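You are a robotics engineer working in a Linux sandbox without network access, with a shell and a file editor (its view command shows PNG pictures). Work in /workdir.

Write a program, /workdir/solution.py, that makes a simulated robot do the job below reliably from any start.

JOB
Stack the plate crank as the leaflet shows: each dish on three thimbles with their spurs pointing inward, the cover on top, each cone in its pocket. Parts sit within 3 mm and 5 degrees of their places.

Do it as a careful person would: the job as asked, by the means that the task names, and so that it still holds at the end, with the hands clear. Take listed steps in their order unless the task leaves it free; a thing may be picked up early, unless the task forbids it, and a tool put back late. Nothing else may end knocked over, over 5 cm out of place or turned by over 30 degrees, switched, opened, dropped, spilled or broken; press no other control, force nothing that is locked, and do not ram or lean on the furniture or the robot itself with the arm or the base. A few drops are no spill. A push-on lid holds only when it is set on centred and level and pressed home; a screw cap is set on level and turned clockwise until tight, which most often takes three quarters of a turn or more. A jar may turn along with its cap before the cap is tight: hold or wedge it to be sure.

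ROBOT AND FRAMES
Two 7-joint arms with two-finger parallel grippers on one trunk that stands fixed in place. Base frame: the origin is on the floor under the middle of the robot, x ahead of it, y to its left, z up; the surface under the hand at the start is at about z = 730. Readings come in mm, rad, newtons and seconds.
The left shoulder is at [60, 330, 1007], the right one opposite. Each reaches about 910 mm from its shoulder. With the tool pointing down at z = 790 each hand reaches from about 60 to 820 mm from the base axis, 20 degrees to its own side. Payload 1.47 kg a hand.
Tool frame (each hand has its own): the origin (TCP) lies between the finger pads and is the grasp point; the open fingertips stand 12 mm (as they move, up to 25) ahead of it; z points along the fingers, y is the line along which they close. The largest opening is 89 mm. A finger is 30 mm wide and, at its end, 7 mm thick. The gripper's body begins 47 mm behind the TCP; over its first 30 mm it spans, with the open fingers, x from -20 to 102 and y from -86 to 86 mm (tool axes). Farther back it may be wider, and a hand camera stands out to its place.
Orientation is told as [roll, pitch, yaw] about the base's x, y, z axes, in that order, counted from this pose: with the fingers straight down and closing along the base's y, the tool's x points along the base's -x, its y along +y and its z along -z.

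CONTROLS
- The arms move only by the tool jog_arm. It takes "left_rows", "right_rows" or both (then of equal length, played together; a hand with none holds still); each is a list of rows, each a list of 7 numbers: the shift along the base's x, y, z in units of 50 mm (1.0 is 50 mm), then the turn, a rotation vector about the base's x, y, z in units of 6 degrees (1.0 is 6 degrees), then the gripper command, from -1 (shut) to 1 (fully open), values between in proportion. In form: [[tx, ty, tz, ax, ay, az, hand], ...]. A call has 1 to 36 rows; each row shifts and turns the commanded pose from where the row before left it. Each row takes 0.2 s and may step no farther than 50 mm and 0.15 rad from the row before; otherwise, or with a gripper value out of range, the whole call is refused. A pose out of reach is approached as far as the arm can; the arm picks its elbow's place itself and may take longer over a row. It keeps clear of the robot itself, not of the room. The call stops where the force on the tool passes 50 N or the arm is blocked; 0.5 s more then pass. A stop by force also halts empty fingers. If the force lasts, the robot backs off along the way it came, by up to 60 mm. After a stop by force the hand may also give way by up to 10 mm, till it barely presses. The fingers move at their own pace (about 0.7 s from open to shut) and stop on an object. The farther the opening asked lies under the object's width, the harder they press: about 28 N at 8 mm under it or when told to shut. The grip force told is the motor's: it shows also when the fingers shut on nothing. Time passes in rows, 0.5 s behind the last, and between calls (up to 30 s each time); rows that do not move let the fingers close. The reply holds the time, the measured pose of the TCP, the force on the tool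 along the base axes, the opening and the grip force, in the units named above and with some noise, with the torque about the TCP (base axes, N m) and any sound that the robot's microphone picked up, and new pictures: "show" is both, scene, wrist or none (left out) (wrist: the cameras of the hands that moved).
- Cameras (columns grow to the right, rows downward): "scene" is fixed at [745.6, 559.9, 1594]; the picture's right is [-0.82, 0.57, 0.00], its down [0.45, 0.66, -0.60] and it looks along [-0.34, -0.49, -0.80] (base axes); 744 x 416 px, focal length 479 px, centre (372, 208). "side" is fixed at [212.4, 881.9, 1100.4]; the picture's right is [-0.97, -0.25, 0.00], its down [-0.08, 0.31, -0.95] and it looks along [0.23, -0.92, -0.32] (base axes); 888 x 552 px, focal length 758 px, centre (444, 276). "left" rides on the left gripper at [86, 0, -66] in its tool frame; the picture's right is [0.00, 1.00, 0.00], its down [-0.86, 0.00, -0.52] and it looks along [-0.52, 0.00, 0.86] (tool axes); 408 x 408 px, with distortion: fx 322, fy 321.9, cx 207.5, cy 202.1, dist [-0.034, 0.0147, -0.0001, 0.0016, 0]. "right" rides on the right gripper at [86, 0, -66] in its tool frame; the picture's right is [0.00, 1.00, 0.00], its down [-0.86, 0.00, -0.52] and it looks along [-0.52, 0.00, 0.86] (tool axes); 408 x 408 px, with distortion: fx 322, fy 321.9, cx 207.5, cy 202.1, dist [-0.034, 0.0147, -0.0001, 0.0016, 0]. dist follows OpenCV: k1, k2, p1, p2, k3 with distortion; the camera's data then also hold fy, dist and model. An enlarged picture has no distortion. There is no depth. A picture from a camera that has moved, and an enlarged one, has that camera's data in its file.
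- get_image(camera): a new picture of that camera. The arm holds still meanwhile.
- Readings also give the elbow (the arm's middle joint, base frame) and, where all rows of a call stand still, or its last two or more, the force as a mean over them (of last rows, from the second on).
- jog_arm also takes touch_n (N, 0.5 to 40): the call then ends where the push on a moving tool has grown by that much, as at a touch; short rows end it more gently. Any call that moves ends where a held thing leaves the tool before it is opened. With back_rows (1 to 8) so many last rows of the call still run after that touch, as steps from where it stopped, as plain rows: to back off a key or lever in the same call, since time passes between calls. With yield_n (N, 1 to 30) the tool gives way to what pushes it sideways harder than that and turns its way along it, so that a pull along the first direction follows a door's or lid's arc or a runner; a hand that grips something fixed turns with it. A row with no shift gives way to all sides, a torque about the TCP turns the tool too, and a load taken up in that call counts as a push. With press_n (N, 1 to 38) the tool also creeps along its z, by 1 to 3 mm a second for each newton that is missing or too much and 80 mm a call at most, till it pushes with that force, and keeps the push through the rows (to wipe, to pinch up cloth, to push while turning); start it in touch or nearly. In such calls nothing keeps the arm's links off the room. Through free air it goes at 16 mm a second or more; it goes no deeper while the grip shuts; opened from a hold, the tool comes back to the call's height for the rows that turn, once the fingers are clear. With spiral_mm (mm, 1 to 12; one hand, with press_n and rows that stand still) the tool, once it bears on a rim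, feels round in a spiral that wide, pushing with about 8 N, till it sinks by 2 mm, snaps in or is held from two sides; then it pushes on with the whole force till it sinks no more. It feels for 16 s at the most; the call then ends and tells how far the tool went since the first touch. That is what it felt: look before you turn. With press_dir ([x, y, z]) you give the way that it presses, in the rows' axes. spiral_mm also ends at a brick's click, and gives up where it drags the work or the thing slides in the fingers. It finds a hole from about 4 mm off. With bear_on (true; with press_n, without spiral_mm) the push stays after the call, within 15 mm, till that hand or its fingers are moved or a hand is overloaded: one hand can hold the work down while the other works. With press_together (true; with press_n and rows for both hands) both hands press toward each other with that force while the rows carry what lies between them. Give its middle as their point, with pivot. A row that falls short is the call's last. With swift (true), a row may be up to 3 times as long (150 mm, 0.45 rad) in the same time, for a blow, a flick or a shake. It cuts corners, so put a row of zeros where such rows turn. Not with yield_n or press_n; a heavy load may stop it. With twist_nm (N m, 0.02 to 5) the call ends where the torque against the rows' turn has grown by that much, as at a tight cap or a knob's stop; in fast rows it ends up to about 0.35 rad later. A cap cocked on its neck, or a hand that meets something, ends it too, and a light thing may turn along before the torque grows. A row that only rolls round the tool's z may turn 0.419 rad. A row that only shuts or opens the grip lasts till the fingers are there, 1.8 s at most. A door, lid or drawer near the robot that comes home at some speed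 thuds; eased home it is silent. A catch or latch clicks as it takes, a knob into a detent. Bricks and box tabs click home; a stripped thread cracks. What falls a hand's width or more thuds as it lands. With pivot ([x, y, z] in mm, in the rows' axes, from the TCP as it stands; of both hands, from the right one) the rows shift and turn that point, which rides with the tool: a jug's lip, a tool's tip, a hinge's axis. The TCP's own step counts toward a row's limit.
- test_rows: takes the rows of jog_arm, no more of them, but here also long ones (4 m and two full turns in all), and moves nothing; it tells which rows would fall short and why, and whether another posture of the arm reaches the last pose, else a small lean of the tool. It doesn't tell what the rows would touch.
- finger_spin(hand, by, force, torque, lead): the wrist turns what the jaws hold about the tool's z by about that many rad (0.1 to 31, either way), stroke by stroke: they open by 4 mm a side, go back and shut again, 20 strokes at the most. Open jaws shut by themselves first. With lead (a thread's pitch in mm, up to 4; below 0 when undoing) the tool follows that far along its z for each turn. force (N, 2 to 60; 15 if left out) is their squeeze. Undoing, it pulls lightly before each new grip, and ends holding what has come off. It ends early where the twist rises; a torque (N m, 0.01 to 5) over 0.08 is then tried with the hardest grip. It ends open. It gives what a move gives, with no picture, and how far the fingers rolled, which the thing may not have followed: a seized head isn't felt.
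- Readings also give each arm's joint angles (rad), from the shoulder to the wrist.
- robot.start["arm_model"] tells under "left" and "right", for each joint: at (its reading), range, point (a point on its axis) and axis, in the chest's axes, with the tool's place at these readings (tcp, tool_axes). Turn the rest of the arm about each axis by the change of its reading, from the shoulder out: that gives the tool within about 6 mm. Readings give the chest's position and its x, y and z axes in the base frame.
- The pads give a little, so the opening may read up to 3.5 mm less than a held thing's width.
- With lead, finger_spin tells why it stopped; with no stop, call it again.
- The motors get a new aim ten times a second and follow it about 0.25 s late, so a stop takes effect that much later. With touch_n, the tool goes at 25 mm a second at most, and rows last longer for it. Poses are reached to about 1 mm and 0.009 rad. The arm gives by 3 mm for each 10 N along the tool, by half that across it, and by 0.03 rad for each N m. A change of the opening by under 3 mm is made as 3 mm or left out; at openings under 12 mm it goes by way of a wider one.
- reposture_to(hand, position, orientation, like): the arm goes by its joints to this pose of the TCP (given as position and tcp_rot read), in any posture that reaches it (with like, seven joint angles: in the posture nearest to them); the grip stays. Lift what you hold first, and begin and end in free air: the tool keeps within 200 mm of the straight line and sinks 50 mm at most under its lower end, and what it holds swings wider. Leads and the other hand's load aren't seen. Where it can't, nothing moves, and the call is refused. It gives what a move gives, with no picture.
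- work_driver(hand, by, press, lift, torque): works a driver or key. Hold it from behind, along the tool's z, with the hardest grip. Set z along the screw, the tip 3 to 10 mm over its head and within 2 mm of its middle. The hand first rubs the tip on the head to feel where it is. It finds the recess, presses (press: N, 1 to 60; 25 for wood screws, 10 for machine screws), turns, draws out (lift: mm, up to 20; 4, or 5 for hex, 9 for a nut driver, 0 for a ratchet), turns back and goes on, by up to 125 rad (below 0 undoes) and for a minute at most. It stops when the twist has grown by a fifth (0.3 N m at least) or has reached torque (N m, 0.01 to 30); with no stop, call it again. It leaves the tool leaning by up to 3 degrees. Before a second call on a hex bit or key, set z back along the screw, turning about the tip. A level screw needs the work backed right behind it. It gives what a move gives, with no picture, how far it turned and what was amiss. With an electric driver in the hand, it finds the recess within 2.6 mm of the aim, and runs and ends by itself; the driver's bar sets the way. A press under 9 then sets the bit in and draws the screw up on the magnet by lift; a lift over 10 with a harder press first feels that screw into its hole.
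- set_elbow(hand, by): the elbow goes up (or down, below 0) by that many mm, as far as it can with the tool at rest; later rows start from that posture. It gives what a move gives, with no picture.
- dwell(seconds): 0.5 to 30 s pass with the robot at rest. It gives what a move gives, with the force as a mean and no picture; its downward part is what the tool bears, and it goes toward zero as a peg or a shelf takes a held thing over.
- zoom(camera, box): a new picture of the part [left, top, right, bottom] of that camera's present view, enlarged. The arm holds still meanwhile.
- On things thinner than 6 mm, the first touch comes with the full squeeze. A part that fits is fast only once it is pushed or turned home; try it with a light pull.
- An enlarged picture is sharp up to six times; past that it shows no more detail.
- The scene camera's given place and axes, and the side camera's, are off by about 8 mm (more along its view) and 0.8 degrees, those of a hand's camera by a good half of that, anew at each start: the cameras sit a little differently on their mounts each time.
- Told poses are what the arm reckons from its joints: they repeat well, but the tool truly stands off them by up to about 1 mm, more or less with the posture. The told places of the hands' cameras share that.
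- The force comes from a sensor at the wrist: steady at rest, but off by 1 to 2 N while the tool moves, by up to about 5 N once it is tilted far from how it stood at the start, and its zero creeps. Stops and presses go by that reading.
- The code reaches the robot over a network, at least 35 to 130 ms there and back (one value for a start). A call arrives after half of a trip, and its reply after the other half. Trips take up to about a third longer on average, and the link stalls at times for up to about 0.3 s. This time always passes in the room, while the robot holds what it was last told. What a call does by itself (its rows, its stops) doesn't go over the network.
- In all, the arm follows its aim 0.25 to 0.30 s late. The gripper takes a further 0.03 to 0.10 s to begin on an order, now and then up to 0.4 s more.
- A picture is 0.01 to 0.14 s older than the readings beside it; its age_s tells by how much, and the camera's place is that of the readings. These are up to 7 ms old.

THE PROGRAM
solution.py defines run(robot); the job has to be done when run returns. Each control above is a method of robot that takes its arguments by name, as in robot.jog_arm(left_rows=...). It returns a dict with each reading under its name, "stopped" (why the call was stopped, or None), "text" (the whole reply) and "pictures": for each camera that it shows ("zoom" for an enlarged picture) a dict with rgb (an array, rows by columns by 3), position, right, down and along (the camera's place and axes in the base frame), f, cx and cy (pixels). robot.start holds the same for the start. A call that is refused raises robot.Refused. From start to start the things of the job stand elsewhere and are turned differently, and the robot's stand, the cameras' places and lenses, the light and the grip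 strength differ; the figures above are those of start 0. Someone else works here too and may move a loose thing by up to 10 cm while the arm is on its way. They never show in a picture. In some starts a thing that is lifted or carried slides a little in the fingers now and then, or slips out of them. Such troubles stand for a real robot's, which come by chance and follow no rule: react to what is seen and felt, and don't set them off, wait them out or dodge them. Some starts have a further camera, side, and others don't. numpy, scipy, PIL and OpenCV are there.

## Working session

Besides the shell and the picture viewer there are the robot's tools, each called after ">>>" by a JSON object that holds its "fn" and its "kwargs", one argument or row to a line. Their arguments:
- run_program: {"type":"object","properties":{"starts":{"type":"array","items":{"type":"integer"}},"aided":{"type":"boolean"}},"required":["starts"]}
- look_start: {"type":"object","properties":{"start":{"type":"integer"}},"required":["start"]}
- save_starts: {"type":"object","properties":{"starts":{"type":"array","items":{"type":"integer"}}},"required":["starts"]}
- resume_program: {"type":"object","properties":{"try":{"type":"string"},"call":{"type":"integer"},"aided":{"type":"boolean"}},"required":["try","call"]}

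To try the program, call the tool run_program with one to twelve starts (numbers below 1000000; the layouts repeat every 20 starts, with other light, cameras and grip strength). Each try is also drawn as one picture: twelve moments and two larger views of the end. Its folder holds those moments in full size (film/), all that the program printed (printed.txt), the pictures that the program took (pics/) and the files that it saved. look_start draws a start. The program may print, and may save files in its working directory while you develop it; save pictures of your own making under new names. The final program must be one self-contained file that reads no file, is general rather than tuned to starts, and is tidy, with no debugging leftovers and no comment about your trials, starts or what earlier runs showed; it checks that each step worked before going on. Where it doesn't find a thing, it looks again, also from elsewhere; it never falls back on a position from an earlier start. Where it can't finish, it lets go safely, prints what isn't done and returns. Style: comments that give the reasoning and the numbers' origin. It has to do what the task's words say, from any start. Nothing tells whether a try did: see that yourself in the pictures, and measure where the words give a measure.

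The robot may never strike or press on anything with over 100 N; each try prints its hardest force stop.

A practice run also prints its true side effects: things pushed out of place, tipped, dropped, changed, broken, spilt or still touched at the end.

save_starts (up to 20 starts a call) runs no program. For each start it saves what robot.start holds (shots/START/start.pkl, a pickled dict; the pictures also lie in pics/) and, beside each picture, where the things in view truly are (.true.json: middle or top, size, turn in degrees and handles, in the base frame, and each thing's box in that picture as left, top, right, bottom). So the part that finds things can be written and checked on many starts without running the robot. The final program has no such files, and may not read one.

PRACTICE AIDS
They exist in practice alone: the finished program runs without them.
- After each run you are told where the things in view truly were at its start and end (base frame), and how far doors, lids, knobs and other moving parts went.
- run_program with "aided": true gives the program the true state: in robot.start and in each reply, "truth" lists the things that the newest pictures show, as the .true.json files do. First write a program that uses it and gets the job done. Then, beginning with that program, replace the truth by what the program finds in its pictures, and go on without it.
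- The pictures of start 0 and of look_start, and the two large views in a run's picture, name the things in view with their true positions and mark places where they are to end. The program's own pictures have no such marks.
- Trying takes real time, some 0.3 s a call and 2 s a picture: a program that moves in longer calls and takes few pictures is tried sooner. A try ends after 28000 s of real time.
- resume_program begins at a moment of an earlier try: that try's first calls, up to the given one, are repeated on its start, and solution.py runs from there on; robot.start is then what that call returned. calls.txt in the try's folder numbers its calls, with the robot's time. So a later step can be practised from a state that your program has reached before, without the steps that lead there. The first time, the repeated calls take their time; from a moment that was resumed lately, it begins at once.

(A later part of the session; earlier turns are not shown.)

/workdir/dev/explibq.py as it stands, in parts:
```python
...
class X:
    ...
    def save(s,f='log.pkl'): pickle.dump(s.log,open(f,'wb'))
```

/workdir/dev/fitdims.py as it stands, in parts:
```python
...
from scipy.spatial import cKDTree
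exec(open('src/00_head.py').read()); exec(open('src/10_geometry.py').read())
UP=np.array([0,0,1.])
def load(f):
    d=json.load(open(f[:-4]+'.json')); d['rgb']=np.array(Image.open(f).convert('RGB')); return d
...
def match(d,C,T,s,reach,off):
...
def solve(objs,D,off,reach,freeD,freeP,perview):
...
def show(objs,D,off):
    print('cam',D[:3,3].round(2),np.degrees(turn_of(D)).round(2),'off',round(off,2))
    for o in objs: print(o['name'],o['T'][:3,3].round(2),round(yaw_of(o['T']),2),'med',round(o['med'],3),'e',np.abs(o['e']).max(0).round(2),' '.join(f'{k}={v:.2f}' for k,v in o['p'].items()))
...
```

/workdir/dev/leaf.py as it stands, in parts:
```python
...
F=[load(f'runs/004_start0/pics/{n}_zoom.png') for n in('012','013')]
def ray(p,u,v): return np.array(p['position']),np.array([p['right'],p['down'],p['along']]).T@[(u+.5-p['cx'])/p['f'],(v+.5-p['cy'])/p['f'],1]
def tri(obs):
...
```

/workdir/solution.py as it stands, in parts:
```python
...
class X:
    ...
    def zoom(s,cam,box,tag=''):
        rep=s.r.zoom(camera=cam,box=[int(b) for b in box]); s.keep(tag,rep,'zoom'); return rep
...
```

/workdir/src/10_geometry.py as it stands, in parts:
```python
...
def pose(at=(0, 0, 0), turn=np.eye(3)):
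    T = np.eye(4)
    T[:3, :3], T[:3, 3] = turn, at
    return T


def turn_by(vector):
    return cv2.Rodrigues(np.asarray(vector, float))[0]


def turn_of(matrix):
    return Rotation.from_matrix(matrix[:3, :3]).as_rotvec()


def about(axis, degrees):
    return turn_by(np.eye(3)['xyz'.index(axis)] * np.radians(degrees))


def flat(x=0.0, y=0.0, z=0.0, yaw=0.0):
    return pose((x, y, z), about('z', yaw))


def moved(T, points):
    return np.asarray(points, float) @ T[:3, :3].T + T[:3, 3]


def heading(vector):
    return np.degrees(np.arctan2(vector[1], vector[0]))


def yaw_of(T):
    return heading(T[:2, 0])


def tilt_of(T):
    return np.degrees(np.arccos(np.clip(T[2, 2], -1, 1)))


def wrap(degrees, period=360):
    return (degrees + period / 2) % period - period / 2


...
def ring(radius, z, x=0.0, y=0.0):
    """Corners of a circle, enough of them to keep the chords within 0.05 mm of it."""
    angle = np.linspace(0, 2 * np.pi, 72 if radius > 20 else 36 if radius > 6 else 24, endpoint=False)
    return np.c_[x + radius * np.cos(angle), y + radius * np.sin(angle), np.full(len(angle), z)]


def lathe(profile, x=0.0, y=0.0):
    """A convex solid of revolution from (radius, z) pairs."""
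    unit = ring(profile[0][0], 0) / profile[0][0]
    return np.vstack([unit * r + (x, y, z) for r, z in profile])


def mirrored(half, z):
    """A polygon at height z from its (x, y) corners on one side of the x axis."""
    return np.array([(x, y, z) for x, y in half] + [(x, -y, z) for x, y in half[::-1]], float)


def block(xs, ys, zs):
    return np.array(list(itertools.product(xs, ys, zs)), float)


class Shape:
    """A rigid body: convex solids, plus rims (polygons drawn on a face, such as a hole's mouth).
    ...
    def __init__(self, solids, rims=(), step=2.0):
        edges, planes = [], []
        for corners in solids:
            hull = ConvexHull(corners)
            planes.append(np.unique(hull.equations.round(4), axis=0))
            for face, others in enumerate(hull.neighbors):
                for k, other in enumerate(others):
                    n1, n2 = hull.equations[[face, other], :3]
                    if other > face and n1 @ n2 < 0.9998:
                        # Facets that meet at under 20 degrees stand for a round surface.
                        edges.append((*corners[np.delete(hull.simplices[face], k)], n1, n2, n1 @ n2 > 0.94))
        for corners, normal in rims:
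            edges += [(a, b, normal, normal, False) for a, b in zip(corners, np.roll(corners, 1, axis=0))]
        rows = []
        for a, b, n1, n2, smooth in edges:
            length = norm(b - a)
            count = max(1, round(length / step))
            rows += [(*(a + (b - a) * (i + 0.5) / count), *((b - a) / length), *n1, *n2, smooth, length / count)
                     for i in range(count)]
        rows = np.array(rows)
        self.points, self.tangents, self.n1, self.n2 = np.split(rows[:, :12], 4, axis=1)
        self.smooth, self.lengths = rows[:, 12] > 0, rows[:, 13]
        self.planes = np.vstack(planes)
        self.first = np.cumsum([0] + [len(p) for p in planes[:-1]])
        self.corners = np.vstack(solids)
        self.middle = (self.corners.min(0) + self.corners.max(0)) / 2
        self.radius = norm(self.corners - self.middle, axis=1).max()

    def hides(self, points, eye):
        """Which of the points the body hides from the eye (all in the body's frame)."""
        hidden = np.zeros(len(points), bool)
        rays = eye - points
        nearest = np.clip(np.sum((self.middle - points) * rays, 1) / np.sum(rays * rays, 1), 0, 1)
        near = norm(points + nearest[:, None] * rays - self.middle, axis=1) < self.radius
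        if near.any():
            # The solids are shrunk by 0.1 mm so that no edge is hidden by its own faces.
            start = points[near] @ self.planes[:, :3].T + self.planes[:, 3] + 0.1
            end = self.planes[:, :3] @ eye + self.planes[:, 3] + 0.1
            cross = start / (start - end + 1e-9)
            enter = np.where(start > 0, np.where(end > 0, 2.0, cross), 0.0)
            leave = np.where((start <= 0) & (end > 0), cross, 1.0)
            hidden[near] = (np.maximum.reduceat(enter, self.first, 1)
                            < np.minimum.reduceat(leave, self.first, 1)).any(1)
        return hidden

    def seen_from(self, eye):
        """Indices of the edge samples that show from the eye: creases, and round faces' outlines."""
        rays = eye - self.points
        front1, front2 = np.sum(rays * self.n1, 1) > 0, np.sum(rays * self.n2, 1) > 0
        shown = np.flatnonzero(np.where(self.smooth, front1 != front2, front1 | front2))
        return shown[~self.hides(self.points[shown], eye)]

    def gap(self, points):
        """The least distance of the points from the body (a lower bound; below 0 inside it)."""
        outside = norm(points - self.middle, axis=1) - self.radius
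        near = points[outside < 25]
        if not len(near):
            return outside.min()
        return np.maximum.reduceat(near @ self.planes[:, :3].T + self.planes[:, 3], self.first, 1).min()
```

View /workdir/pics/a.png

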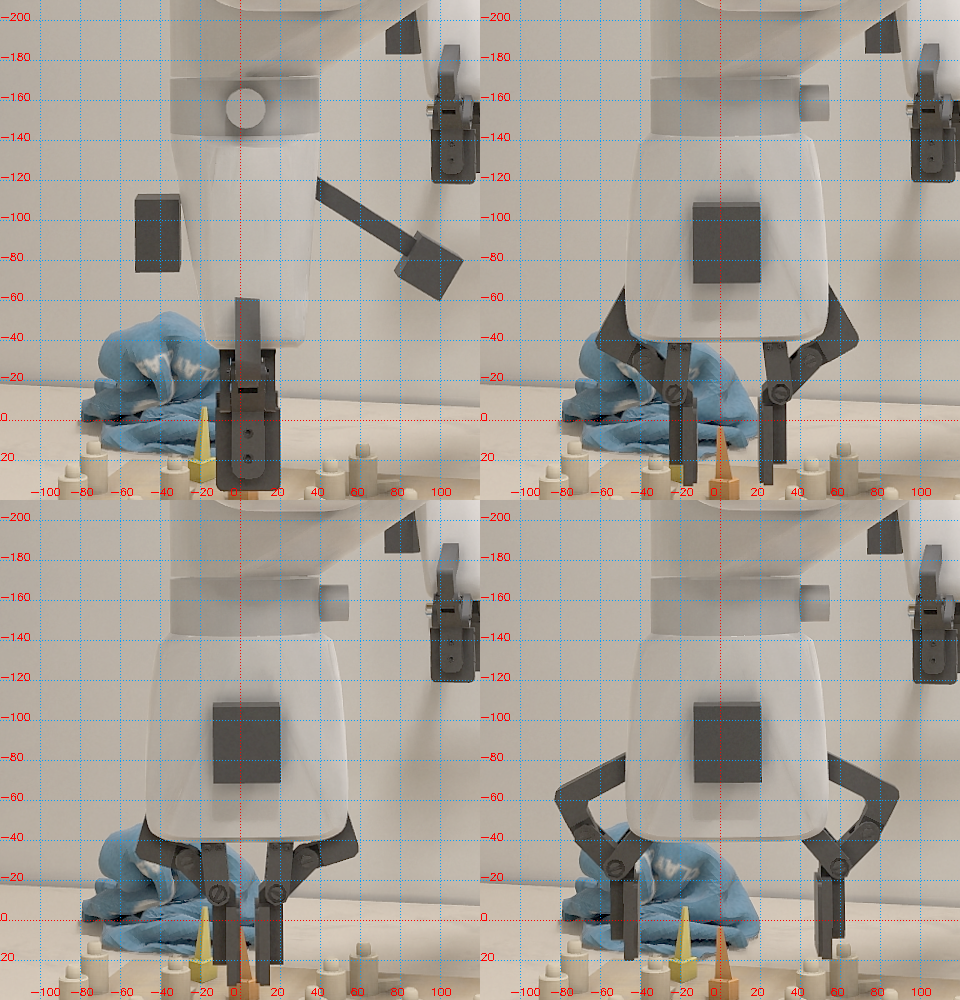

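```bash
cd /workdir; cat > src/00_head.py <<'E'
import functools
import itertools

import cv2
import numpy as np
from numpy.linalg import inv, norm
from scipy.spatial import ConvexHull
from scipy.spatial.transform import Rotation

E
python3 - <<'E'
s=open('src/10_geometry.py').read()
old=s[s.index("        rows = np.array(rows)\n"):s.index("    def hides(")]
new='''        self.planes = np.vstack(planes)
        self.first = np.cumsum([0] + [len(p) for p in planes[:-1]])
        self.corners = np.vstack(solids)
        self.middle = (self.corners.min(0) + self.corners.max(0)) / 2
        self.radius = norm(self.corners - self.middle, axis=1).max()
        # Where two solids join flush, the seam is no edge: the face just goes on.
        rows = np.array(rows)
        points, n1, n2 = rows[:, :3], 0.1 * rows[:, 6:9], 0.1 * rows[:, 9:12]
        seam = ((np.minimum(self.depths(points + n1 - n2), self.depths(points + n2 - n1)) < -0.05)
                & (self.depths(points + n1 + n2) > 0))
        rows = rows[~seam]
        self.points, self.tangents, self.n1, self.n2 = np.split(rows[:, :12], 4, axis=1)
        self.smooth, self.lengths = rows[:, 12] > 0, rows[:, 13]

    def depths(self, points):
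        """How far each point lies outside the body (a lower bound; below 0 inside it)."""
        return np.maximum.reduceat(points @ self.planes[:, :3].T + self.planes[:, 3], self.first, 1).min(1)

'''
s=s.replace(old,new)
s=s[:s.index("    def gap(")]+'''    def gap(self, points):
        """The least distance of the points from the body; exact enough up to 25 mm."""
        near = points[(np.abs(points - self.middle) < self.half + 25).all(1)]
        return min(25.0, self.depths(near).min()) if len(near) else 25.0


def gap_between(a, at_a, b, at_b):
    """Two convex solids that overlap have an edge of one inside the other: try both ways."""
    if norm(moved(at_a, a.middle) - moved(at_b, b.middle)) > a.radius + b.radius + 25:
        return 25.0
    a_in_b = inv(at_b) @ at_a
    return min(b.gap(moved(a_in_b, a.points)), a.gap(moved(inv(a_in_b), b.points)))

'''
s=s.replace("        self.radius = norm(","        self.half = self.corners.max(0) - self.middle\n        self.radius = norm(")
s=s.replace("def turn_of(matrix):",'''def nudged(T, step):
    """T shifted by step[:3] and turned about its own origin by step[3:], both in the outer axes."""
    return pose(T[:3, 3] + step[:3], turn_by(step[3:]) @ T[:3, :3])


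def step_between(a, b):
    return np.r_[b[:3, 3] - a[:3, 3], turn_of(b[:3, :3] @ a[:3, :3].T)]


def lifted(T, mm):
    return pose((0, 0, mm)) @ T


def turn_of(matrix):''')
open('src/10_geometry.py','w').write(s)
E
cat > src/20_models.py <<'E'

# ----------------------------------------------------------------------------------------------
# The kit and the hand. Sizes (mm) are measured from close pictures; each part's origin is on
# its underside. Small chamfers are left out, as the edge that shows is their outer one.
# ----------------------------------------------------------------------------------------------

UP = np.array([0.0, 0.0, 1.0])
TABLE_Z, BOARD_Z = 730.0, 742.0     # the parts lie on a 12 mm board on the table
PLATE_TOP = 15.2                    # of the base: the first thimbles and the cones stand here
TIER = 30.0                         # a thimble's height without its peg
SPUR_TOP = 9.0                      # a dish rests this high above its thimbles' undersides
COLUMNS = [about('z', a) @ (58.0, 0, 0) for a in (60, 180, 300)]    # base: +x points to the rack
POCKETS = [(85.0, y, 0.0) for y in (-44, 0, 44)]


def base_shape():
    outline = [(108.2, 80), (31, 90), (-79, 30)]
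    solids = [np.vstack([mirrored(outline, 0), mirrored(outline, 13.5)])]
    solids += [lathe([(5.4, PLATE_TOP), (5.4, 20.4), (4.1, 24.3)], x, y) for x, y, _ in COLUMNS]
    # The rack: a bar before and behind the pockets, and the walls between them.
    heights = (PLATE_TOP, 21.2)
    solids += [block(xs, (-66.2, 66.2), heights) for xs in ((67.8, 76.6), (93.3, 102.2))]
    front = [-66.2] + [y + side * 11.5 for _, y, _ in POCKETS for side in (-1, 1)] + [66.2]
    back = [-66.2] + [y + side * 6.3 for _, y, _ in POCKETS for side in (-1, 1)] + [66.2]
    solids += [np.vstack([block([93.3], front[k:k + 2], heights), block([76.6], back[k:k + 2], heights)])
               for k in (0, 2, 4, 6)]
    return Shape(solids, step=3)


def thimble_shape():
    """The spur points along +x."""
    spur = np.vstack([block([9.6], (-5.5, 5.5), (0.2, SPUR_TOP)), block([29], (-3.05, 3.05), (6, SPUR_TOP))])
    return Shape([lathe([(11, 0), (11, 29)]), lathe([(5.6, TIER), (5.6, 35.5), (4, 39)]), spur])


def dish_shape():
    return Shape([lathe([(41.3, 0), (45, 3.7), (45, 16.5)])], [(ring(40.1, 16.5), UP)], step=4)


def cover_shape():
    """A knob, and three arms that end in eyes for the top thimbles' pegs."""
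    solids = [lathe([(12, 0), (12, 25)])]
    for x, y, _ in COLUMNS:
        arm = moved(flat(yaw=heading((x, y))), block((8, 48), (-8, 8), (0, 7.2)))
        solids += [lathe([(13, 0), (13, 8)], x, y), arm]
    return Shape(solids, [(ring(6.3, 8, x, y), UP) for x, y, _ in COLUMNS], step=3)


def cone_shape():
    """A trapezoid foot, its wide side toward +x, under a leaning three-sided spire."""
    foot = [(8, 11), (-8, 6)]
    spire = [(-6.6, 0, 15.5), (5, 7.05, 15.5), (5, -7.05, 15.5), (-2, 5.65, 57), (1.5, 7.7, 57), (1.5, 3.6, 57)]
    return Shape([np.vstack([mirrored(foot, 0), mirrored(foot, 15.5)]), np.array(spire)])


def fingertips(opening):
    """How far the tips stand ahead of the TCP: the fingers swing back as they open."""
    return np.interp(opening, (24, 40, 65, 89), (25, 24.3, 20.5, 12))


def finger_solids(opening):
    inner, tip, knuckle = opening / 2, fingertips(opening), 54 + 0.37 * opening
    root, bend = tip - 44, np.interp(opening, (0, 31, 89), (-39, -44, -66))
    one = [block((-15.5, 15.5), (inner, inner + 6.5), (root, tip)),
           block((-9, 9), (inner + 6.5, inner + 13), (root, tip - 10)),
           np.vstack([block((-14, 14), (inner + 1, inner + 13), [root]), block((-14, 14), (15, 42), [-47])]),
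           np.vstack([block((-6.5, 6.5), [inner + 13], [root + 2]), block((-6.5, 6.5), [knuckle], (bend, bend - 8)),
                      block((-6.5, 6.5), [45], (-47, bend - 28))])]
    return one + [corners * (1, -1, 1) for corners in one]


@functools.lru_cache(None)
def hand_shape(opening):
    """The gripper in its tool frame: fingers, body, wrist, camera with its stay, and a box opposite."""
    return Shape(finger_solids(opening) + [
        np.vstack([block((-22, 22), (-51, 51), [-47]), block((-37, 37), (-47, 47), [-150])]),
        block((-55, 55), (-55, 55), (-300, -150)),
        np.vstack([block((74, 108), (-16, 16), (-100, -60)), block([36], (-16, 16), (-128, -116))]),
        block((-56, -32), (-17, 17), (-118, -78))], step=4)


SHAPES = {'base': base_shape(), 'thimble': thimble_shape(), 'dish': dish_shape(), 'cover': cover_shape(),
          'cone': cone_shape()}


class Thing:
    """A part or a piece of furniture, and where it is believed to be."""

    def __init__(self, kind, at, colour=None):
        self.kind, self.shape, self.pose, self.colour = kind, SHAPES[kind], at, colour

    def __str__(self):
        return f'{self.colour} {self.kind}' if self.colour else self.kind

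    @property
    def middle(self):
        return moved(self.pose, self.shape.middle)

    @property
    def corners(self):
        return moved(self.pose, self.shape.corners)

E
cat > src/30_vision.py <<'E'

# ----------------------------------------------------------------------------------------------
# Vision: the parts are as pale as the board, so they are found and measured by their edges
# ----------------------------------------------------------------------------------------------

FAINT = 0.012       # a step of 1.2 % a pixel is about what wood grain and noise give


def log_colours(rgb):
    """Brightness and two colour contrasts on a log scale, so that shade doesn't weaken edges."""
    red, green, blue = np.moveaxis(np.log(np.asarray(rgb, np.float32) + 25), -1, 0)
    return np.stack([(red + green + blue) / 3, 1.5 * (red - blue), 1.5 * green - 0.75 * (red + blue)], -1)


def edge_energy(signal):
    """Per pixel: the squared gradient, and the same times cos and sin of twice its direction."""
    gx, gy = (cv2.Sobel(signal, -1, *order, scale=1 / 8) for order in ((1, 0), (0, 1)))
    xx, yy, xy = (np.einsum('ijk,ijk->ij', a, b) for a, b in ((gx, gx), (gy, gy), (gx, gy)))
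    return np.dstack([xx + yy, xx - yy, 2 * xy])


def sample(image, pixels):
    return cv2.remap(image, pixels.astype(np.float32), None, cv2.INTER_LINEAR)


class View:
    """An undistorted picture from a hand's camera, with the tool's pose at that moment."""

    def __init__(self, hand, picture):
        self.hand, self.rgb, self.f = hand, picture['rgb'], picture['f']
        self.centre = np.array([picture['cx'], picture['cy']]) - 0.5
        self.tool = lifted(camera_pose(picture), hand.rise) @ inv(hand.told_mount)
        self.signal = log_colours(cv2.GaussianBlur(self.rgb.astype(np.float32), (0, 0), 1.0))
        self.energy = cv2.GaussianBlur(edge_energy(self.signal), (0, 0), 0.6)
        # Usable pixels: not the picture's border, and not the fingers with 1 mm round them.
        self.usable = np.zeros(self.rgb.shape[:2], np.float32)
        self.usable[3:-3, 3:-3] = 1
        for corners in finger_solids(hand.opening):
            points = moved(inv(hand.mount), corners + np.sign(corners - corners.mean(0)) * hand.mount_doubt)
            cv2.fillConvexPoly(self.usable, cv2.convexHull(self.pixels(points).round().astype(np.int32)), 0)

    @property
    def camera(self):
        return self.tool @ self.hand.mount

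    def pixels(self, points):
        """Where points that are given in the camera's own frame show."""
        return self.f * points[..., :2] / np.maximum(points[..., 2:], 1) + self.centre

    def project(self, points):
        return self.pixels(moved(inv(self.camera), points))

    def shows(self, points):
        return sample(self.usable, self.project(np.atleast_2d(points))[None])[0] > 0.99


def camera_pose(picture):
    axes = np.array([picture['right'], picture['down'], picture['along']], float).T
    return pose(picture['position'], Rotation.from_matrix(axes).as_matrix())


class Edges:
    """What a view shows across the predicted edges of some things, up to `reach` mm either way."""

    def __init__(self, view, things, others, reach):
        camera = view.camera
        eye = camera[:3, 3]
        rows = []
        for thing in things:
            shape = thing.shape
            shown = shape.seen_from(moved(inv(thing.pose), eye))
            points = moved(thing.pose, shape.points[shown])
            keep = view.shows(points) if len(points) else np.zeros(0, bool)
            for other in (*things, *others):
                if other is not thing and keep.any():
                    into = inv(other.pose)
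                    keep[keep] = ~other.shape.hides(moved(into, points[keep]), moved(into, eye))
            rows.append(np.c_[points, shape.tangents[shown] @ thing.pose[:3, :3].T, shape.lengths[shown]][keep])
        rows = np.vstack(rows)
        self.count = len(rows)
        if not self.count:
            return
        self.points = rows[:, :3]
        local = moved(inv(camera), self.points)
        pixels = view.pixels(local)
        along = view.project(self.points + 0.1 * rows[:, 3:6]) - pixels
        self.pixel = local[:, 2] / view.f                               # mm a pixel
        self.lengths = rows[:, 6] * norm(along, axis=1) * self.pixel / 0.1      # as foreshortened
        along /= norm(along, axis=1)[:, None] + 1e-9
        across = np.c_[-along[:, 1], along[:, 0]]
        # How far each edge moves across itself (mm) as the thing, or else the camera, moves.
        slope = np.c_[across, -np.sum(across * local[:, :2], 1) / local[:, 2]]
        self.slope = slope @ camera[:3, :3].T
        self.by_camera = -np.c_[slope, np.cross(local, slope)]
        self.half = int(max(2, reach / self.pixel.mean())) + 2
        steps = np.arange(-self.half, self.half + 1)
        lines = pixels[:, None] + steps[None, :, None] * across[:, None]
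        total, cos, sin = np.moveaxis(sum(sample(view.energy, lines + k * along[:, None]) for k in (-2, 0, 2)) / 3,
                                      -1, 0)
        aligned = cos * (across[:, :1] ** 2 - across[:, 1:] ** 2) + sin * 2 * across[:, :1] * across[:, 1:]
        rise = np.sqrt(np.maximum(total + aligned, 0) / 2)
        before, here, after = rise[:, :-2], rise[:, 1:-1], rise[:, 2:]
        peak = (here > before) & (here >= after) & (sample(view.usable, lines[:, 1:-1]) > 0.99)
        # Strength: near 1 for a clear edge that runs the right way, 0 for one 30 degrees off.
        self.strength = peak * np.maximum((2 * aligned - total) / (total + FAINT ** 2), 0)[:, 1:-1]
        self.offsets = (steps[1:-1] + peak * 0.5 * (before - after) / (before - 2 * here + after - 1e-9)) \
            * self.pixel[:, None]

    def by_motion(self, origin):
        return np.c_[self.slope, np.cross(self.points - origin, self.slope)]

    def support(self, shifts, width):
        """The matched length of edge for each column of shifts (mm), with a tolerance of `width`."""
        spread = max(1.0, width / self.pixel.mean())
        table = cv2.dilate(self.strength.astype(np.float32), np.ones((1, 1 + 2 * int(spread / 2 + 0.5))))
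        table = np.pad(cv2.GaussianBlur(table, (2 * int(2 * spread) + 1, 1), spread / 2), ((0, 0), (1, 1)))
        index = np.clip(np.rint(shifts / self.pixel[:, None]).astype(int) + self.half, 0, 2 * self.half)
        return self.lengths @ np.take_along_axis(table, index, 1)

    def nearest(self, width):
        """For each edge sample the offset (mm) and the weight of the likeliest edge near it."""
        merit = self.strength * np.exp(-0.5 * (self.offsets / np.maximum(width, self.pixel[:, None])) ** 2)
        rows, best = np.arange(self.count), merit.argmax(1)
        return self.offsets[rows, best], merit[rows, best]


def doubt(across, height, tilt, yaw):
    """Standard deviations of a pose in the base frame's axes, from mm and degrees."""
    return np.r_[across, across, height, np.radians([tilt, tilt, yaw])]


SCATTER = np.random.default_rng(0).uniform(-1, 1, (1500, 6)) * (np.arange(1500) > 0)[:, None]


def fit(things, views, spread, others=(), reach=5.0, axes=np.eye(3), calibrate=False):
    """Moves the things, as one rigid body, until their edges lie on those in the views.

    `spread` tells how well their present pose is known (see doubt), along `axes`; `others` may
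    hide them. With `calibrate` the camera's mount is corrected as well. Returns the share of
    the visible edges that are matched, and their length in mm.
    """
    prior = things[0].pose
    frame = np.kron(np.eye(2), axes)
    hand = views[0].hand

    def look(width):
        return [e for e in (Edges(view, things, others, width) for view in views) if e.count]

    def move(step):
        motion = nudged(things[0].pose, step) @ inv(things[0].pose)
        for thing in things:
            thing.pose = motion @ thing.pose

    # Parallel edges lie as little as 5 mm apart, so first try many poses at once, for the whole
    # pattern of edges; only then is each edge drawn to its nearest match.
    edges = look(1.5 * reach)
    if edges and not calibrate:
        slopes = [e.by_motion(prior[:3, 3]) for e in edges]
        box = np.minimum(2 * spread, np.r_[[reach] * 3, [min(0.35, reach / things[0].shape.half.max())] * 3])
        best = np.zeros(6)
        for scale in (1.0, 0.35):
            trials = best + (SCATTER * box * scale) @ frame.T
            best = trials[np.argmax(sum(e.support(s @ trials.T, reach * scale / 4) for e, s in zip(edges, slopes)))]
        move(best)
    widths = [reach / k for k in (1, 1, 1.5, 2, 3, 5, 8)] if calibrate else [reach / 4, reach / 6]
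    for width in [max(w, 0.5) for w in widths] + [0.5, 0.5]:
        edges = look(2.5 * width)
        if not edges:
            return 0.0, 0.0
        slopes = np.vstack([np.c_[e.by_motion(things[0].pose[:3, 3]) @ frame, e.by_camera] for e in edges])
        offsets, merits = np.hstack([e.nearest(width) for e in edges])
        lengths, pixel = np.hstack([(e.lengths, e.pixel) for e in edges])
        # Every 5 mm of edge counts as one reading, good to 0.25 mm (the models) and half a pixel.
        weights = merits * lengths / 5 / (0.25 ** 2 + (pixel / 2) ** 2)
        strayed = np.r_[frame.T @ step_between(prior, things[0].pose), np.zeros(6)]
        stiffness = np.r_[spread, doubt(5, 10, 0.5, 0.5) * (1 if calibrate else 1e-5)] ** -2.0
        step = np.zeros(12)
        for _ in range(4):
            robust = weights / (1 + ((slopes @ step - offsets) / np.maximum(width, pixel)) ** 2)
            step = np.linalg.solve(slopes.T @ (slopes * robust[:, None]) + np.diag(stiffness),
                                   slopes.T @ (robust * offsets) - stiffness * strayed)
        move(frame @ step[:6])
        if calibrate:
            hand.mount = hand.mount @ nudged(np.eye(4), step[6:])
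    return merits @ lengths / lengths.sum(), lengths.sum()


class Plan:
    """Views redrawn as seen from straight above, one layer for each height, and merged.

    An edge falls on the same cell in all views only in the layer of its true height, so a part's
    outline can be searched for anywhere by shifting and adding layers.
    """

    def __init__(self, views, xs, ys, cell):
        self.views, self.cell, self.layers = views, cell, {}
        self.grid = np.stack(np.meshgrid(np.arange(*xs, cell), np.arange(*ys, cell)), -1)

    def redrawn(self, z):
        for view in self.views:
            pixels = view.project(np.dstack([self.grid, np.full(self.grid.shape[:2], z)]))
            usable = cv2.erode(np.uint8(sample(view.usable, pixels) > 0.99), np.ones((3, 3)))
            if usable.any():
                blur = max(0.3, 0.4 * self.cell * view.f / (view.camera[2, 3] - z))
                yield sample(cv2.GaussianBlur(view.signal, (0, 0), blur), pixels), usable

    def layer(self, z):
        """cos and sin of twice the edges' direction, scaled by how clear they are."""
        if z not in self.layers:
            field, count = np.zeros(self.grid.shape, np.float32), np.zeros(self.grid.shape[:2], np.float32)
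            for signal, usable in self.redrawn(z):
                energy = edge_energy(signal)
                field += energy[..., 1:] * (usable / (energy[..., 0] + (2 * FAINT) ** 2))[..., None]
                count += usable
            field = cv2.GaussianBlur(field / np.maximum(count, 1)[..., None], (0, 0), 0.7)
            self.layers[z] = field[..., 0] - 1j * field[..., 1]
        return self.layers[z]

    def search(self, kind, rests, yaws, count):
        """The `count` best poses for a thing that rests in one of the given ways, with their scores."""
        shape, size = SHAPES[kind], self.grid.shape[:2]
        pad = int(shape.radius / self.cell) + 1
        padded = [cv2.getOptimalDFTSize(n + pad) for n in size]
        spectra = {}
        best, which, tried = np.full(size, -1.0, np.float32), np.zeros(size, int), []
        for rest in rests:
            shown = shape.seen_from(moved(inv(rest), moved(rest, shape.middle) + (0, 0, 400)))
            shown = shown[np.abs(shape.tangents[shown] @ rest[2, :3]) < 0.5]
            heights = 4 * np.rint(moved(rest, shape.points[shown])[:, 2] / 4)
            for yaw in yaws:
                at = flat(yaw=yaw) @ rest
                cells = np.rint(moved(at, shape.points[shown])[:, :2] / self.cell).astype(int)
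                tangents = shape.tangents[shown] @ at[:2, :3].T
                votes = -shape.lengths[shown] * np.exp(2j * np.arctan2(tangents[:, 1], tangents[:, 0]))
                total = 0
                for z in np.unique(heights):
                    if z not in spectra:
                        spectra[z] = fft2(self.layer(z), padded)
                    stamp, here = np.zeros(padded, np.complex64), heights == z
                    np.add.at(stamp, (-cells[here, 1] % padded[0], -cells[here, 0] % padded[1]), votes[here])
                    total = total + spectra[z] * fft2(stamp)
                score = ifft2(total).real[:size[0], :size[1]] / shape.lengths[shown].sum()
                which[score > best] = len(tried)
                best = np.maximum(best, score)
                tried.append(at)
        peaks = np.argwhere(best == cv2.dilate(best, np.ones((9, 9))))
        peaks = sorted(map(tuple, peaks), key=lambda p: -best[p])[:count]
        return [(best[p], pose((*self.grid[p], 0)) @ tried[which[p]]) for p in peaks]

E
sed -i 's/^from scipy.spatial import ConvexHull/from scipy.fft import fft2, ifft2\nfrom scipy.spatial import ConvexHull/' src/00_head.py
cat > dev/lib.py <<'E'
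import glob,pickle,json,sys,time,os
from PIL import Image
for _f in sorted(glob.glob('/workdir/src/*.py')): exec(compile(open(_f).read(),_f,'exec'))
def truth(s):
    t=json.load(open(glob.glob(f'/workdir/shots/{s%20}/pics/*scene.true.json')[0])); t=t if isinstance(t,list) else t.get('things',t)
    out=[]
    for o in t:
        c=np.array(o['centre']); a=o['yaw']+90
        if 'base' in o['name']: out.append(Thing('base',flat(c[0],c[1],742,a)@pose((-14.5,0,0))))
        elif 'thimble' in o['name']: out.append(Thing('thimble',flat(c[0],c[1],742,a)@pose((-9,0,0))))
        else: out.append(Thing('dish',flat(c[0],c[1],742,0)))
    return out
def overlay(view,things,sc=1.0,label='',others=()):
    im=cv2.resize(view.rgb,None,fx=sc,fy=sc,interpolation=cv2.INTER_CUBIC if sc>=1 else cv2.INTER_AREA)
    m=cv2.resize(view.usable,im.shape[1::-1])>.5; im[cv2.morphologyEx(m.astype(np.uint8),cv2.MORPH_GRADIENT,np.ones((2,2)))>0]=(255,0,255)
    if things:
        e=Edges(view,things,others,1.25)
        if e.count:
            for u,w in zip((view.project(e.points)+.5)*sc-.5,e.nearest(.5)[1]): cv2.circle(im,tuple(np.round(u*16).astype(int).tolist()),11,(0,255,255) if w>.3 else (255,0,0),-1,cv2.LINE_AA,4)
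    cv2.putText(im,label,(4,14),0,.45,(255,255,0),1); return im
def mont(ims,n,out='/workdir/pics/a.png'):
    ims=list(ims)
    while len(ims)%n: ims.append(0*ims[0])
    Image.fromarray(np.vstack([np.hstack(ims[i:i+n]) for i in range(0,len(ims),n)])).save(out)
def ps(T): return f'({T[0,3]:.1f},{T[1,3]:.1f},{T[2,3]:.1f}) yaw {yaw_of(T):.1f} tilt {tilt_of(T):.1f}'
E
cat > dev/t1.py <<'E'
exec(open('/workdir/dev/lib.py').read())
class H: pass
ims=[]
for s in range(10):
    L=pickle.load(open(f'runs/005_start{s}/log.pkl','rb')); st=pickle.load(open(f'shots/{s}/start.pkl','rb'))
    h=H(); h.rise=0; h.opening=89; h.mount_doubt=4
    tool=pose(st['right_position'],Rotation.from_euler('xyz',st['right_tcp_rot']).as_matrix()@np.diag([-1,1,-1]))
    h.mount=h.told_mount=inv(tool)@camera_pose(st['pictures']['right'])
    V=[]
    for t,p,r in L[1:5]:
        p=dict(p); K=np.array([[p['f'],0,p['cx']-.5],[0,p['fy'],p['cy']-.5],[0,0,1]]); K2=K.copy(); K2[1,1]=p['f']
        p['rgb']=cv2.undistort(p['rgb'],K,p['dist'],None,K2); V.append(View(h,p))
    t0=time.time(); P=Plan(V,(200,750),(-400,250),4)
    c=P.search('base',[flat(z=z) for z in (730,742,754)],range(0,360,5),3)
    tr=truth(s)[0]
    print(s,'%.1fs'%(time.time()-t0),ps(tr.pose),[(round(float(a),2),ps(b)) for a,b in c[:2]]); t0=time.time()
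    b=Thing('base',c[0][1]); b.pose[2,3]=742; q=fit([b],V,doubt(10,.1,.05,5),reach=6,calibrate=True)
    print('   ',np.round(q,2),ps(b.pose),step_between(h.told_mount,h.mount).round(3),'%.1fs'%(time.time()-t0)); ims.append(overlay(V[0],[b]))
mont(ims,5)
E
python3 dev/t1.py
```

```text
0 0.4s (452.5,-35.0,742.0) yaw 0.0 tilt 0.0 [(0.65, '(476.0,-40.0,754.0) yaw 180.0 tilt 0.0'), (0.33, '(220.0,-28.0,730.0) yaw 0.0 tilt 0.0')]
    [6.40000e-01 4.07003e+03] (490.9,-58.7,742.0) yaw 180.0 tilt 0.0 [-1.3609e+01 -1.9206e+01  7.3500e-01  2.0000e-03 -4.0000e-03  3.0000e-03] 0.1s
1 0.3s (389.5,40.8,742.0) yaw -177.0 tilt 0.0 [(0.57, '(364.0,44.0,730.0) yaw 0.0 tilt 0.0'), (0.32, '(536.0,48.0,730.0) yaw 180.0 tilt 0.0')]
    [6.90000e-01 2.89631e+03] (359.8,42.5,742.0) yaw 2.5 tilt 0.0 [ 7.4950e+00  2.4000e-01 -1.2187e+01  5.0000e-03  3.0000e-03  0.0000e+00] 0.1s
2 0.3s (402.5,-185.0,742.0) yaw 0.0 tilt 0.0 [(0.63, '(436.0,-184.0,742.0) yaw 180.0 tilt 0.0'), (0.36, '(356.0,-20.0,730.0) yaw 180.0 tilt 0.0')]
    [6.2000e-01 3.5067e+03] (434.0,-187.4,742.0) yaw 179.9 tilt 0.0 [ 5.527e+00 -3.830e-01 -3.147e+00  4.000e-03 -7.000e-03  5.000e-03] 0.1s
3 0.3s (452.2,-118.4,742.0) yaw 83.0 tilt 0.0 [(0.58, '(456.0,-88.0,742.0) yaw -95.0 tilt 0.0'), (0.33, '(404.0,28.0,754.0) yaw 180.0 tilt 0.0')]
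    [6.10000e-01 5.23872e+03] (459.7,-93.9,741.9) yaw -97.1 tilt 0.0 [ 2.230e-01 -6.286e+00 -2.647e+00 -6.000e-03 -6.000e-03  4.000e-03] 0.1s
4 0.3s (500.2,-108.5,742.0) yaw 111.0 tilt 0.0 [(0.58, '(488.0,-76.0,742.0) yaw -70.0 tilt 0.0'), (0.32, '(444.0,84.0,730.0) yaw 180.0 tilt 0.0')]
    [6.00000e-01 5.14724e+03] (486.7,-85.8,742.0) yaw -68.7 tilt 0.1 [ 1.460e+00 -6.660e+00 -4.637e+00  4.000e-03  6.000e-03 -2.000e-03] 0.1s
5 0.3s (351.5,-85.0,742.0) yaw 0.0 tilt 0.0 [(0.65, '(384.0,-80.0,742.0) yaw 180.0 tilt 0.0'), (0.34, '(348.0,-96.0,754.0) yaw 180.0 tilt 0.0')]
    [6.70000e-01 3.75836e+03] (381.3,-76.7,742.0) yaw -180.0 tilt 0.0 [ 9.970e-01  7.859e+00  3.041e+00  6.000e-03 -1.000e-03  8.000e-03] 0.1s
6 0.3s (402.5,-85.0,742.0) yaw 0.0 tilt 0.0 [(0.64, '(432.0,-84.0,754.0) yaw 180.0 tilt 0.0'), (0.34, '(352.0,84.0,730.0) yaw 180.0 tilt 0.0')]
    [6.60000e-01 3.69606e+03] (438.6,-73.4,741.9) yaw 179.8 tilt 0.0 [-9.7960e+00  1.0381e+01  2.7910e+00  4.0000e-03  2.0000e-03 -1.0000e-03] 0.1s
7 0.3s (541.0,-43.5,742.0) yaw -86.0 tilt 0.0 [(0.62, '(540.0,-72.0,742.0) yaw 95.0 tilt 0.0'), (0.39, '(528.0,100.0,730.0) yaw -85.0 tilt 0.0')]
    [6.90000e-01 3.88192e+03] (543.7,-76.9,742.0) yaw 94.3 tilt 0.0 [-5.900e-01 -6.370e+00 -6.243e+00 -2.000e-03  0.000e+00  4.000e-03] 0.1s
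8 0.3s (510.5,-12.5,742.0) yaw -178.0 tilt 0.0 [(0.56, '(480.0,-8.0,742.0) yaw 0.0 tilt 0.0'), (0.35, '(656.0,-8.0,730.0) yaw 180.0 tilt 0.0')]
    [5.70000e-01 4.00341e+03] (471.7,-10.3,742.0) yaw 2.3 tilt 0.1 [ 1.0179e+01 -2.8320e+00 -3.1370e+00 -3.0000e-03  3.0000e-03 -1.0000e-02] 0.1s
9 0.3s (441.7,-172.5,742.0) yaw 10.0 tilt 0.0 [(0.65, '(472.0,-164.0,742.0) yaw -170.0 tilt 0.0'), (0.31, '(304.0,-192.0,742.0) yaw 10.0 tilt 0.0')]
    [6.10000e-01 4.32219e+03] (468.9,-163.3,741.9) yaw -170.2 tilt 0.0 [ 2.347e+00 -4.135e+00 -1.437e+00 -1.700e-02  4.000e-03 -3.000e-03] 0.1s
```

```bash
cd /workdir; sed -i "s/out.append(Thing('base',flat(c\[0\],c\[1\],742,a)@/out.append(Thing('base',flat(c[0],c[1],742,a-180)@/" dev/lib.py
python3 - <<'E'
s=open('src/30_vision.py').read()
s=s.replace("        self.tool = lifted(camera_pose(picture), hand.rise) @ inv(hand.told_mount)\n","        self.told_tool = camera_pose(picture) @ inv(hand.told_mount)\n")
s=s.replace("        return self.tool @ self.hand.mount\n","        return lifted(self.told_tool, self.hand.rise) @ self.hand.mount\n")
s=s.replace("        strayed = np.r_[frame.T @ step_between(prior, things[0].pose), np.zeros(6)]\n","        strayed = np.r_[frame.T @ step_between(prior, things[0].pose),\n                        calibrate * step_between(np.eye(4), inv(hand.told_mount) @ hand.mount)]\n")
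open('src/30_vision.py','w').write(s)
E
cat > src/40_hand.py <<'E'

# ----------------------------------------------------------------------------------------------
# Moving a hand
# ----------------------------------------------------------------------------------------------

DOWN = np.diag([-1.0, 1.0, -1.0])       # the tool's axes at zero roll, pitch and yaw
OPEN = 89.0


class Trouble(Exception):
    """A step didn't work; the message says what was seen or felt."""


def tool_pose(at, yaw, lean=(0.0, 0.0, 0.0)):
    """Fingers down, turned by yaw about the vertical, then tipped by the rotation vector `lean`."""
    return pose(at, turn_by(lean) @ about('z', yaw) @ DOWN)


def yaw_and_lean(tool):
    axis = np.cross(-UP, tool[:3, 2])
    lean = axis * np.arctan2(norm(axis), -tool[2, 2]) / (norm(axis) + 1e-12)
    return yaw_of(turn_by(-lean) @ tool[:3, :3] @ DOWN), lean


class Hand:
    def __init__(self, robot, side):
        self.robot, self.side = robot, side
        self.sign = 1 if side == 'left' else -1
        start = robot.start
        self.shoulder = np.add(start['chest position'], start['arm_model'][side]['point'][1])
        self.rise = 0.0                 # added to the told height; found by touch
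        self.command = 1.0              # the gripper's
        self.read(start)
        self.told_mount = inv(self.pose) @ camera_pose(start['pictures'][side])
        self.mount, self.mount_doubt = self.told_mount, 4.0

    def read(self, reply):
        def own(name):
            return reply[f'{self.side}_{name}']
        turn = Rotation.from_euler('xyz', own('tcp_rot')).as_matrix() @ DOWN
        self.pose = lifted(pose(own('position'), turn), self.rise)
        self.opening, self.force = own('opening'), np.array(own('wrist_force'))
        self.last_joint = np.degrees(own('joint angles')[6])
        return reply['stopped']

    def bearing(self, at):
        return heading(at[:2] - self.shoulder[:2])

    def twist(self, tool):
        """The last joint's angle, near enough: 0 with the camera on the side away from the shoulder."""
        return wrap(yaw_and_lean(tool)[0] - self.bearing(tool[:3, 3]) - 180)

    def stretch(self, tool):
        """From the shoulder to the wrist's bend, which lies 247 mm behind the TCP and 76 mm aside."""
        x, y, z = moved(inv(tool), self.shoulder)
        return np.hypot(np.hypot(x, y) - 76, z + 247)

    def rows(self, goals, stride=45.0, turn=0.14):
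        """Rows through the goals, on straight lines, and never turning through the last joint's stop."""
        rows, here = [], self.pose
        twist = self.sign * self.last_joint + wrap(self.twist(here) - self.sign * self.last_joint)
        for goal in goals:
            a = np.r_[here[:3, 3], twist, yaw_and_lean(here)[1]]
            b = np.r_[goal[:3, 3], self.twist(goal), yaw_and_lean(goal)[1]]

            def steps(shares):
                states = [a + (b - a) * share for share in shares]
                path = [tool_pose(s[:3], s[3] + self.bearing(s) + 180, s[4:]) for s in states]
                return np.array([step_between(*pair) for pair in zip(path, path[1:])])

            fine = steps(np.linspace(0, 1, 17))
            shift, angle = norm(b[:3] - a[:3]), 16 * norm(fine[:, 3:], axis=1).max()
            # The arm counts a pose as reached within 1 mm, but a short last step of 3 mm (or one
            # degree) ends within 0.2 mm.
            last = 1 / max(shift / 3, np.degrees(angle), 1)
            count = int(np.ceil(max(shift / stride, angle / turn) * (1 - last))) if last < 0.5 else 0
            shares = np.r_[np.linspace(0, 1 - last, count + 1), 1]
            rows += [[*step[:3] / 50, *np.degrees(step[3:]) / 6, self.command] for step in steps(shares)]
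            here, twist = goal, b[3]
        return np.array(rows).tolist()

    def jog(self, rows, **options):
        for first in range(0, len(rows), 36):
            stopped = self.read(self.robot.jog_arm(**{f'{self.side}_rows': rows[first:first + 36]}, **options))
            if stopped:
                return stopped
        return None

    def can_follow(self, goals):
        reply = self.robot.test_rows(**{f'{self.side}_rows': self.rows(goals, 500, 0.8)[:36]})
        return not reply.get(f'{self.side} hand would fall short')

    def move(self, goal, opening=None, exact=True):
        """A move through free air; the fingers go to `opening` on the way."""
        if opening is not None:
            self.set_command(opening)
        stopped = self.jog(self.rows([goal]))
        miss = step_between(self.pose, goal)
        if stopped or exact and (norm(miss[:3]) > 4 or norm(miss[3:]) > 0.04):
            raise Trouble(f'the {self.side} hand ended {norm(miss[:3]):.0f} mm from its goal'
                          f' ({stopped or "out of reach"})')

    def feel(self, goal, newtons, stride):
        """A slow move that ends at a touch; returns whether there was one."""
        return bool(self.jog(self.rows([goal], stride), touch_n=newtons))

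    def set_command(self, opening):
        self.command = float(np.clip((opening + 0.6) / 44.8 - 1, -1, 1))     # a line through the readings

    def fingers(self, opening):
        self.set_command(opening)
        self.jog([[0.0] * 6 + [self.command]])

    def facing(self, point, distance, yaw, tip=0.0):
        """The tool pose that has the point in mid picture; tipped by 31 degrees, it looks straight down."""
        turn = about('z', yaw) @ DOWN @ about('y', tip)
        return pose(point - turn @ moved(self.told_mount, (0, 0, distance)), turn)

    def look(self, points=None, margin=8.0):
        """A view of these points and `margin` mm round them, or the camera's whole view."""
        box = [0, 0, 408, 408]
        if points is not None:
            local = moved(inv(self.pose @ self.mount), points)
            depth = np.maximum(local[:, 2:], 30)
            lens = self.robot.start['pictures'][self.side]
            pixels = lens['f'] * local[:, :2] / depth + (lens['cx'], lens['cy'])
            low, high = np.clip(pixels.min(0), 0, 408), np.clip(pixels.max(0), 0, 408)
            # Enlarging past four times adds blur and grain rather than detail.
            half = int(np.clip((high - low).max() / 2 + margin * lens['f'] / depth.mean(), 51, 204))
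            u, v = np.clip((low + high) / 2, half, 408 - half).astype(int).tolist()
            box = [u - half, v - half, u + half, v + half]
        return View(self, self.robot.zoom(camera=self.side, box=box)['pictures']['zoom'])

E
cat > dev/survey_run.py <<'E'
import pickle
def run(robot):
    hands={s:Hand(robot,s) for s in ('right','left')}
    out={}
    park=lambda h:h.move(tool_pose((350,h.sign*470,1000),180),OPEN)
    park(hands['left'])
    base=None
    for side,ys in (('right',(-40,-260,-480)),('left',(370,150))):
        h=hands[side]; V=[]
        for k,y in enumerate(ys):
            for x in (370,600)[::1 if k%2==0 else -1]:
                h.move(h.facing((x,y,BOARD_Z),350,180,31),OPEN,exact=False); V.append(h.look())
        if base is None:
            c=Plan(V,(200,750),(-400,250),4).search('base',[flat(z=z) for z in (730,742,754)],range(0,360,5),3)
            base=Thing('base',c[0][1]); print('base',c[0][0],c[1][0]); base.pose[2,3]=BOARD_Z
        at=base.pose[:3,3]; yaw=h.bearing(at)+180-140
        top=tool_pose(at+(0,0,PLATE_TOP+25),yaw)
        h.move(lifted(top,130),0); h.move(lifted(top,12))
        t=h.feel(lifted(top,-12),3,1.5); print(side,'touch',t,h.pose[:3,3],h.force,h.opening)
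        r=robot.dwell(seconds=.5); h.read(r); print(h.pose[:3,3],h.force,h.opening)
        h.rise=top[2,3]-h.pose[2,3]; h.pose=lifted(h.pose,h.rise); print('rise',h.rise)
        h.move(lifted(top,100)); C=[]
        for tw,d in ((-140,270),(-60,210),(60,270),(140,210)):
            h.move(h.facing(moved(base.pose,(20,0,15)),d,h.bearing(at)+180+tw),OPEN,exact=False); C.append(h.look()); print(tw,round(h.last_joint))
        b=Thing('base',base.pose); q=fit([b],C,doubt(15,.05,.05,4),reach=12,calibrate=True)
        print(side,q,b.pose[:3,3].round(2),round(yaw_of(b.pose),2),step_between(np.eye(4),inv(h.told_mount)@h.mount).round(4))
        base=b
        if side=='right':
            g=[tool_pose((900,-300,800),180)]; r=robot.test_rows(right_rows=h.rows(g,500,.8)); print({k:v for k,v in r.items()})
            g=[tool_pose((240,-330,780),180)]; r=robot.test_rows(right_rows=h.rows(g,500,.8)); print({k:v for k,v in r.items()})
        park(h); out[side]=dict(hand=dict(rise=h.rise,mount=h.mount,told_mount=h.told_mount),base=b.pose,V=[dict(rgb=v.rgb,f=v.f,centre=v.centre,told_tool=v.told_tool) for v in V+C])
    pickle.dump(out,open('survey.pkl','wb'))
E
cat src/[0-4]*.py dev/survey_run.py > solution.py; python3 -c "import solution"
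```

```text
(no output)
```

>>> {"fn": "run_program", "kwargs": {
  "starts": [20],
  "aided": true
}}

```text
start 20: the program ran to its end; ended at 86 s after 51 calls; force stops 0; side effects: none; picture: runs/009_start20/film.png
truly, at the start (base frame, mm): crank base middle [466.0, -35.0, 754.0], turned -90.0 degrees; kiln thimble middle [376.0, -196.0, 761.0], turned 95.0 degrees; kiln thimble middle [453.0, -201.0, 761.0], turned 132.0 degrees; kiln thimble middle [541.0, -159.0, 761.0], turned 118.0 degrees; glazed dish middle [379.0, 321.0, 750.0], turned -54.0 degrees; kiln thimble middle [352.0, -288.0, 761.0], turned 169.0 degrees; kiln thimble middle [592.0, -229.0, 761.0], turned -114.0 degrees; kiln thimble middle [469.0, -285.0, 761.0], turned 169.0 degrees; glazed dish middle [515.0, 155.0, 750.0], turned -90.0 degrees; kiln thimble middle [589.0, -347.0, 761.0], turned 171.0 degrees; kiln thimble middle [674.0, -374.0, 761.0], turned -115.0 degrees; kiln thimble middle [654.0, -290.0, 761.0], turned 19.0 degrees; glazed dish middle [390.0, 155.0, 750.0], turned -90.0 degrees; kiln thimble middle [466.0, -356.0, 761.0], turned 71.0 degrees; kiln thimble middle [452.0, -415.0, 761.0], turned 115.0 degrees; kiln thimble middle [403.0, -295.0, 761.0], turned 171.0 degrees
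truly, at the end (base frame, mm): crank base middle [467.0, -35.0, 754.0], turned -90.0 degrees; kiln thimble middle [376.0, -196.0, 761.0], turned 95.0 degrees; kiln thimble middle [453.0, -201.0, 761.0], turned 132.0 degrees; kiln thimble middle [541.0, -159.0, 761.0], turned 117.0 degrees; glazed dish middle [379.0, 321.0, 750.0], turned -54.0 degrees; kiln thimble middle [352.0, -288.0, 761.0], turned 169.0 degrees; kiln thimble middle [592.0, -229.0, 761.0], turned -114.0 degrees; kiln thimble middle [469.0, -285.0, 761.0], turned 169.0 degrees; glazed dish middle [515.0, 155.0, 750.0], turned -90.0 degrees; kiln thimble middle [589.0, -347.0, 761.0], turned 171.0 degrees; kiln thimble middle [674.0, -374.0, 761.0], turned -115.0 degrees; kiln thimble middle [654.0, -290.0, 761.0], turned 19.0 degrees; glazed dish middle [390.0, 155.0, 750.0], turned -90.0 degrees; kiln thimble middle [466.0, -356.0, 761.0], turned 71.0 degrees; kiln thimble middle [452.0, -415.0, 761.0], turned 115.0 degrees; kiln thimble middle [403.0, -295.0, 761.0], turned 171.0 degrees
2.0, 767.0]}, {'name': 'kiln thimble', 'centre': [376.0, -196.0, 761.0], 'size': [22.0, 40.0, 39.0], 'yaw': 95.0, 'tilt': 0, 'foot_top_z': [742.0, 781.0]}, {'name': 'kiln thimble', 'centre': [453.0, -201.0, 761.0], 'size': [22.0, 40.0, 39.0], 'yaw': 132.0, 'tilt': 0, 'foot_top_z': [742.0, 781.0]}, {'name': 'kiln thimble', 'centre': [541.0, -159.0, 761.0], 'size': [22.0, 40.0, 39.0], 'yaw': 118.0, 'tilt': 0, 'foot_top_z': [742.0, 781.0]}, {'name': 'glazed dish', 'centre': [379.0, 321.0, 750.0], 'size': [90.0, 90.0, 17.0], 'yaw': -54.0, 'tilt': 0, 'foot_top_z': [742.0, 759.0]}, {'name': 'kiln thimble', 'centre': [352.0, -288.0, 761.0], 'size': [22.0, 40.0, 39.0], 'yaw': 169.0, 'tilt': 0, 'foot_top_z': [742.0, 781.0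]}, {'name': 'kiln thimble', 'centre': [592.0, -229.0, 761.0], 'size': [22.0, 40.0, 39.0], 'yaw': -114.0, 'tilt': 0, 'foot_top_z': [742.0, 781.0]}, {'name': 'kiln thimble', 'centre': [469.0, -285.0, 761.0], 'size': [22.0, 40.0, 39.0], 'yaw': 169.0, 'tilt': 0, 'foot_top_z': [742.0, 781.0]}, {'name': 'glazed dish', 'centre': [515.0, 155.0, 750.0], 'size': [90.0, 90.0, 17.0], 'yaw': -90.0, 'tilt': 0, 'foot_top_z': [742.0, 759.0]}, {'name': 'kiln thimble', 'centre': [589.0, -347.0, 761.0], 'size': [22.0, 40.0, 39.0], 'yaw': 171.0, 'tilt': 0, 'foot_top_z': [742.0, 781.0]}, {'name': 'kiln thimble', 'centre': [674.0, -374.0, 761.0], 'size': [22.0, 40.0, 39.0], 'yaw': -115.0, 'tilt': 0, 'foot_top_z': [742.0, 781.0]}, {'name': 'kiln thimble', 'centre': [654.0, -290.0, 761.0], 'size': [22.0, 40.0, 39.0], 'yaw': 19.0, 'tilt': 0, 'foot_top_z': [742.0, 781.0]}, {'name': 'glazed dish', 'centre': [390.0, 155.0, 750.0], 'size': [90.0, 90.0, 17.0], 'yaw': -90.0, 'tilt': 0, 'foot_top_z': [742.0, 759.0]}, {'name': 'kiln thimble', 'centre': [466.0, -356.0, 761.0], 'size': [22.0, 40.0, 39.0], 'yaw': 71.0, 'tilt': 0, 'foot_top_z': [742.0, 781.0]}, {'name': 'kiln thimble', 'centre': [452.0, -415.0, 761.0], 'size': [22.0, 40.0, 39.0], 'yaw': 115.0, 'tilt': 0, 'foot_top_z': [742.0, 781.0]}, {'name': 'kiln thimble', 'centre': [403.0, -295.0, 761.0], 'size': [22.0, 40.0, 39.0], 'yaw': 171.0, 'tilt': 0, 'foot_top_z': [742.0, 781.0]}], 'pictures': {}}
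left touch True [481.9 -35.8 782.2] [-0.3 -0.3  0.2] 0.0
[482.  -35.8 782.2] [-0.2 -0.3  0.1] 0.0
rise 8.667782628890564e-05
-140 -136
-60 -63
60 44
140 121
left (np.float64(0.6359631750932062), np.float64(6547.211166200377)) [480.91 -33.61 742.  ] -179.67 [-1.1115e+00 -1.5120e-01 -2.0063e+00 -1.3000e-03  3.1000e-03 -2.5000e-03]
```

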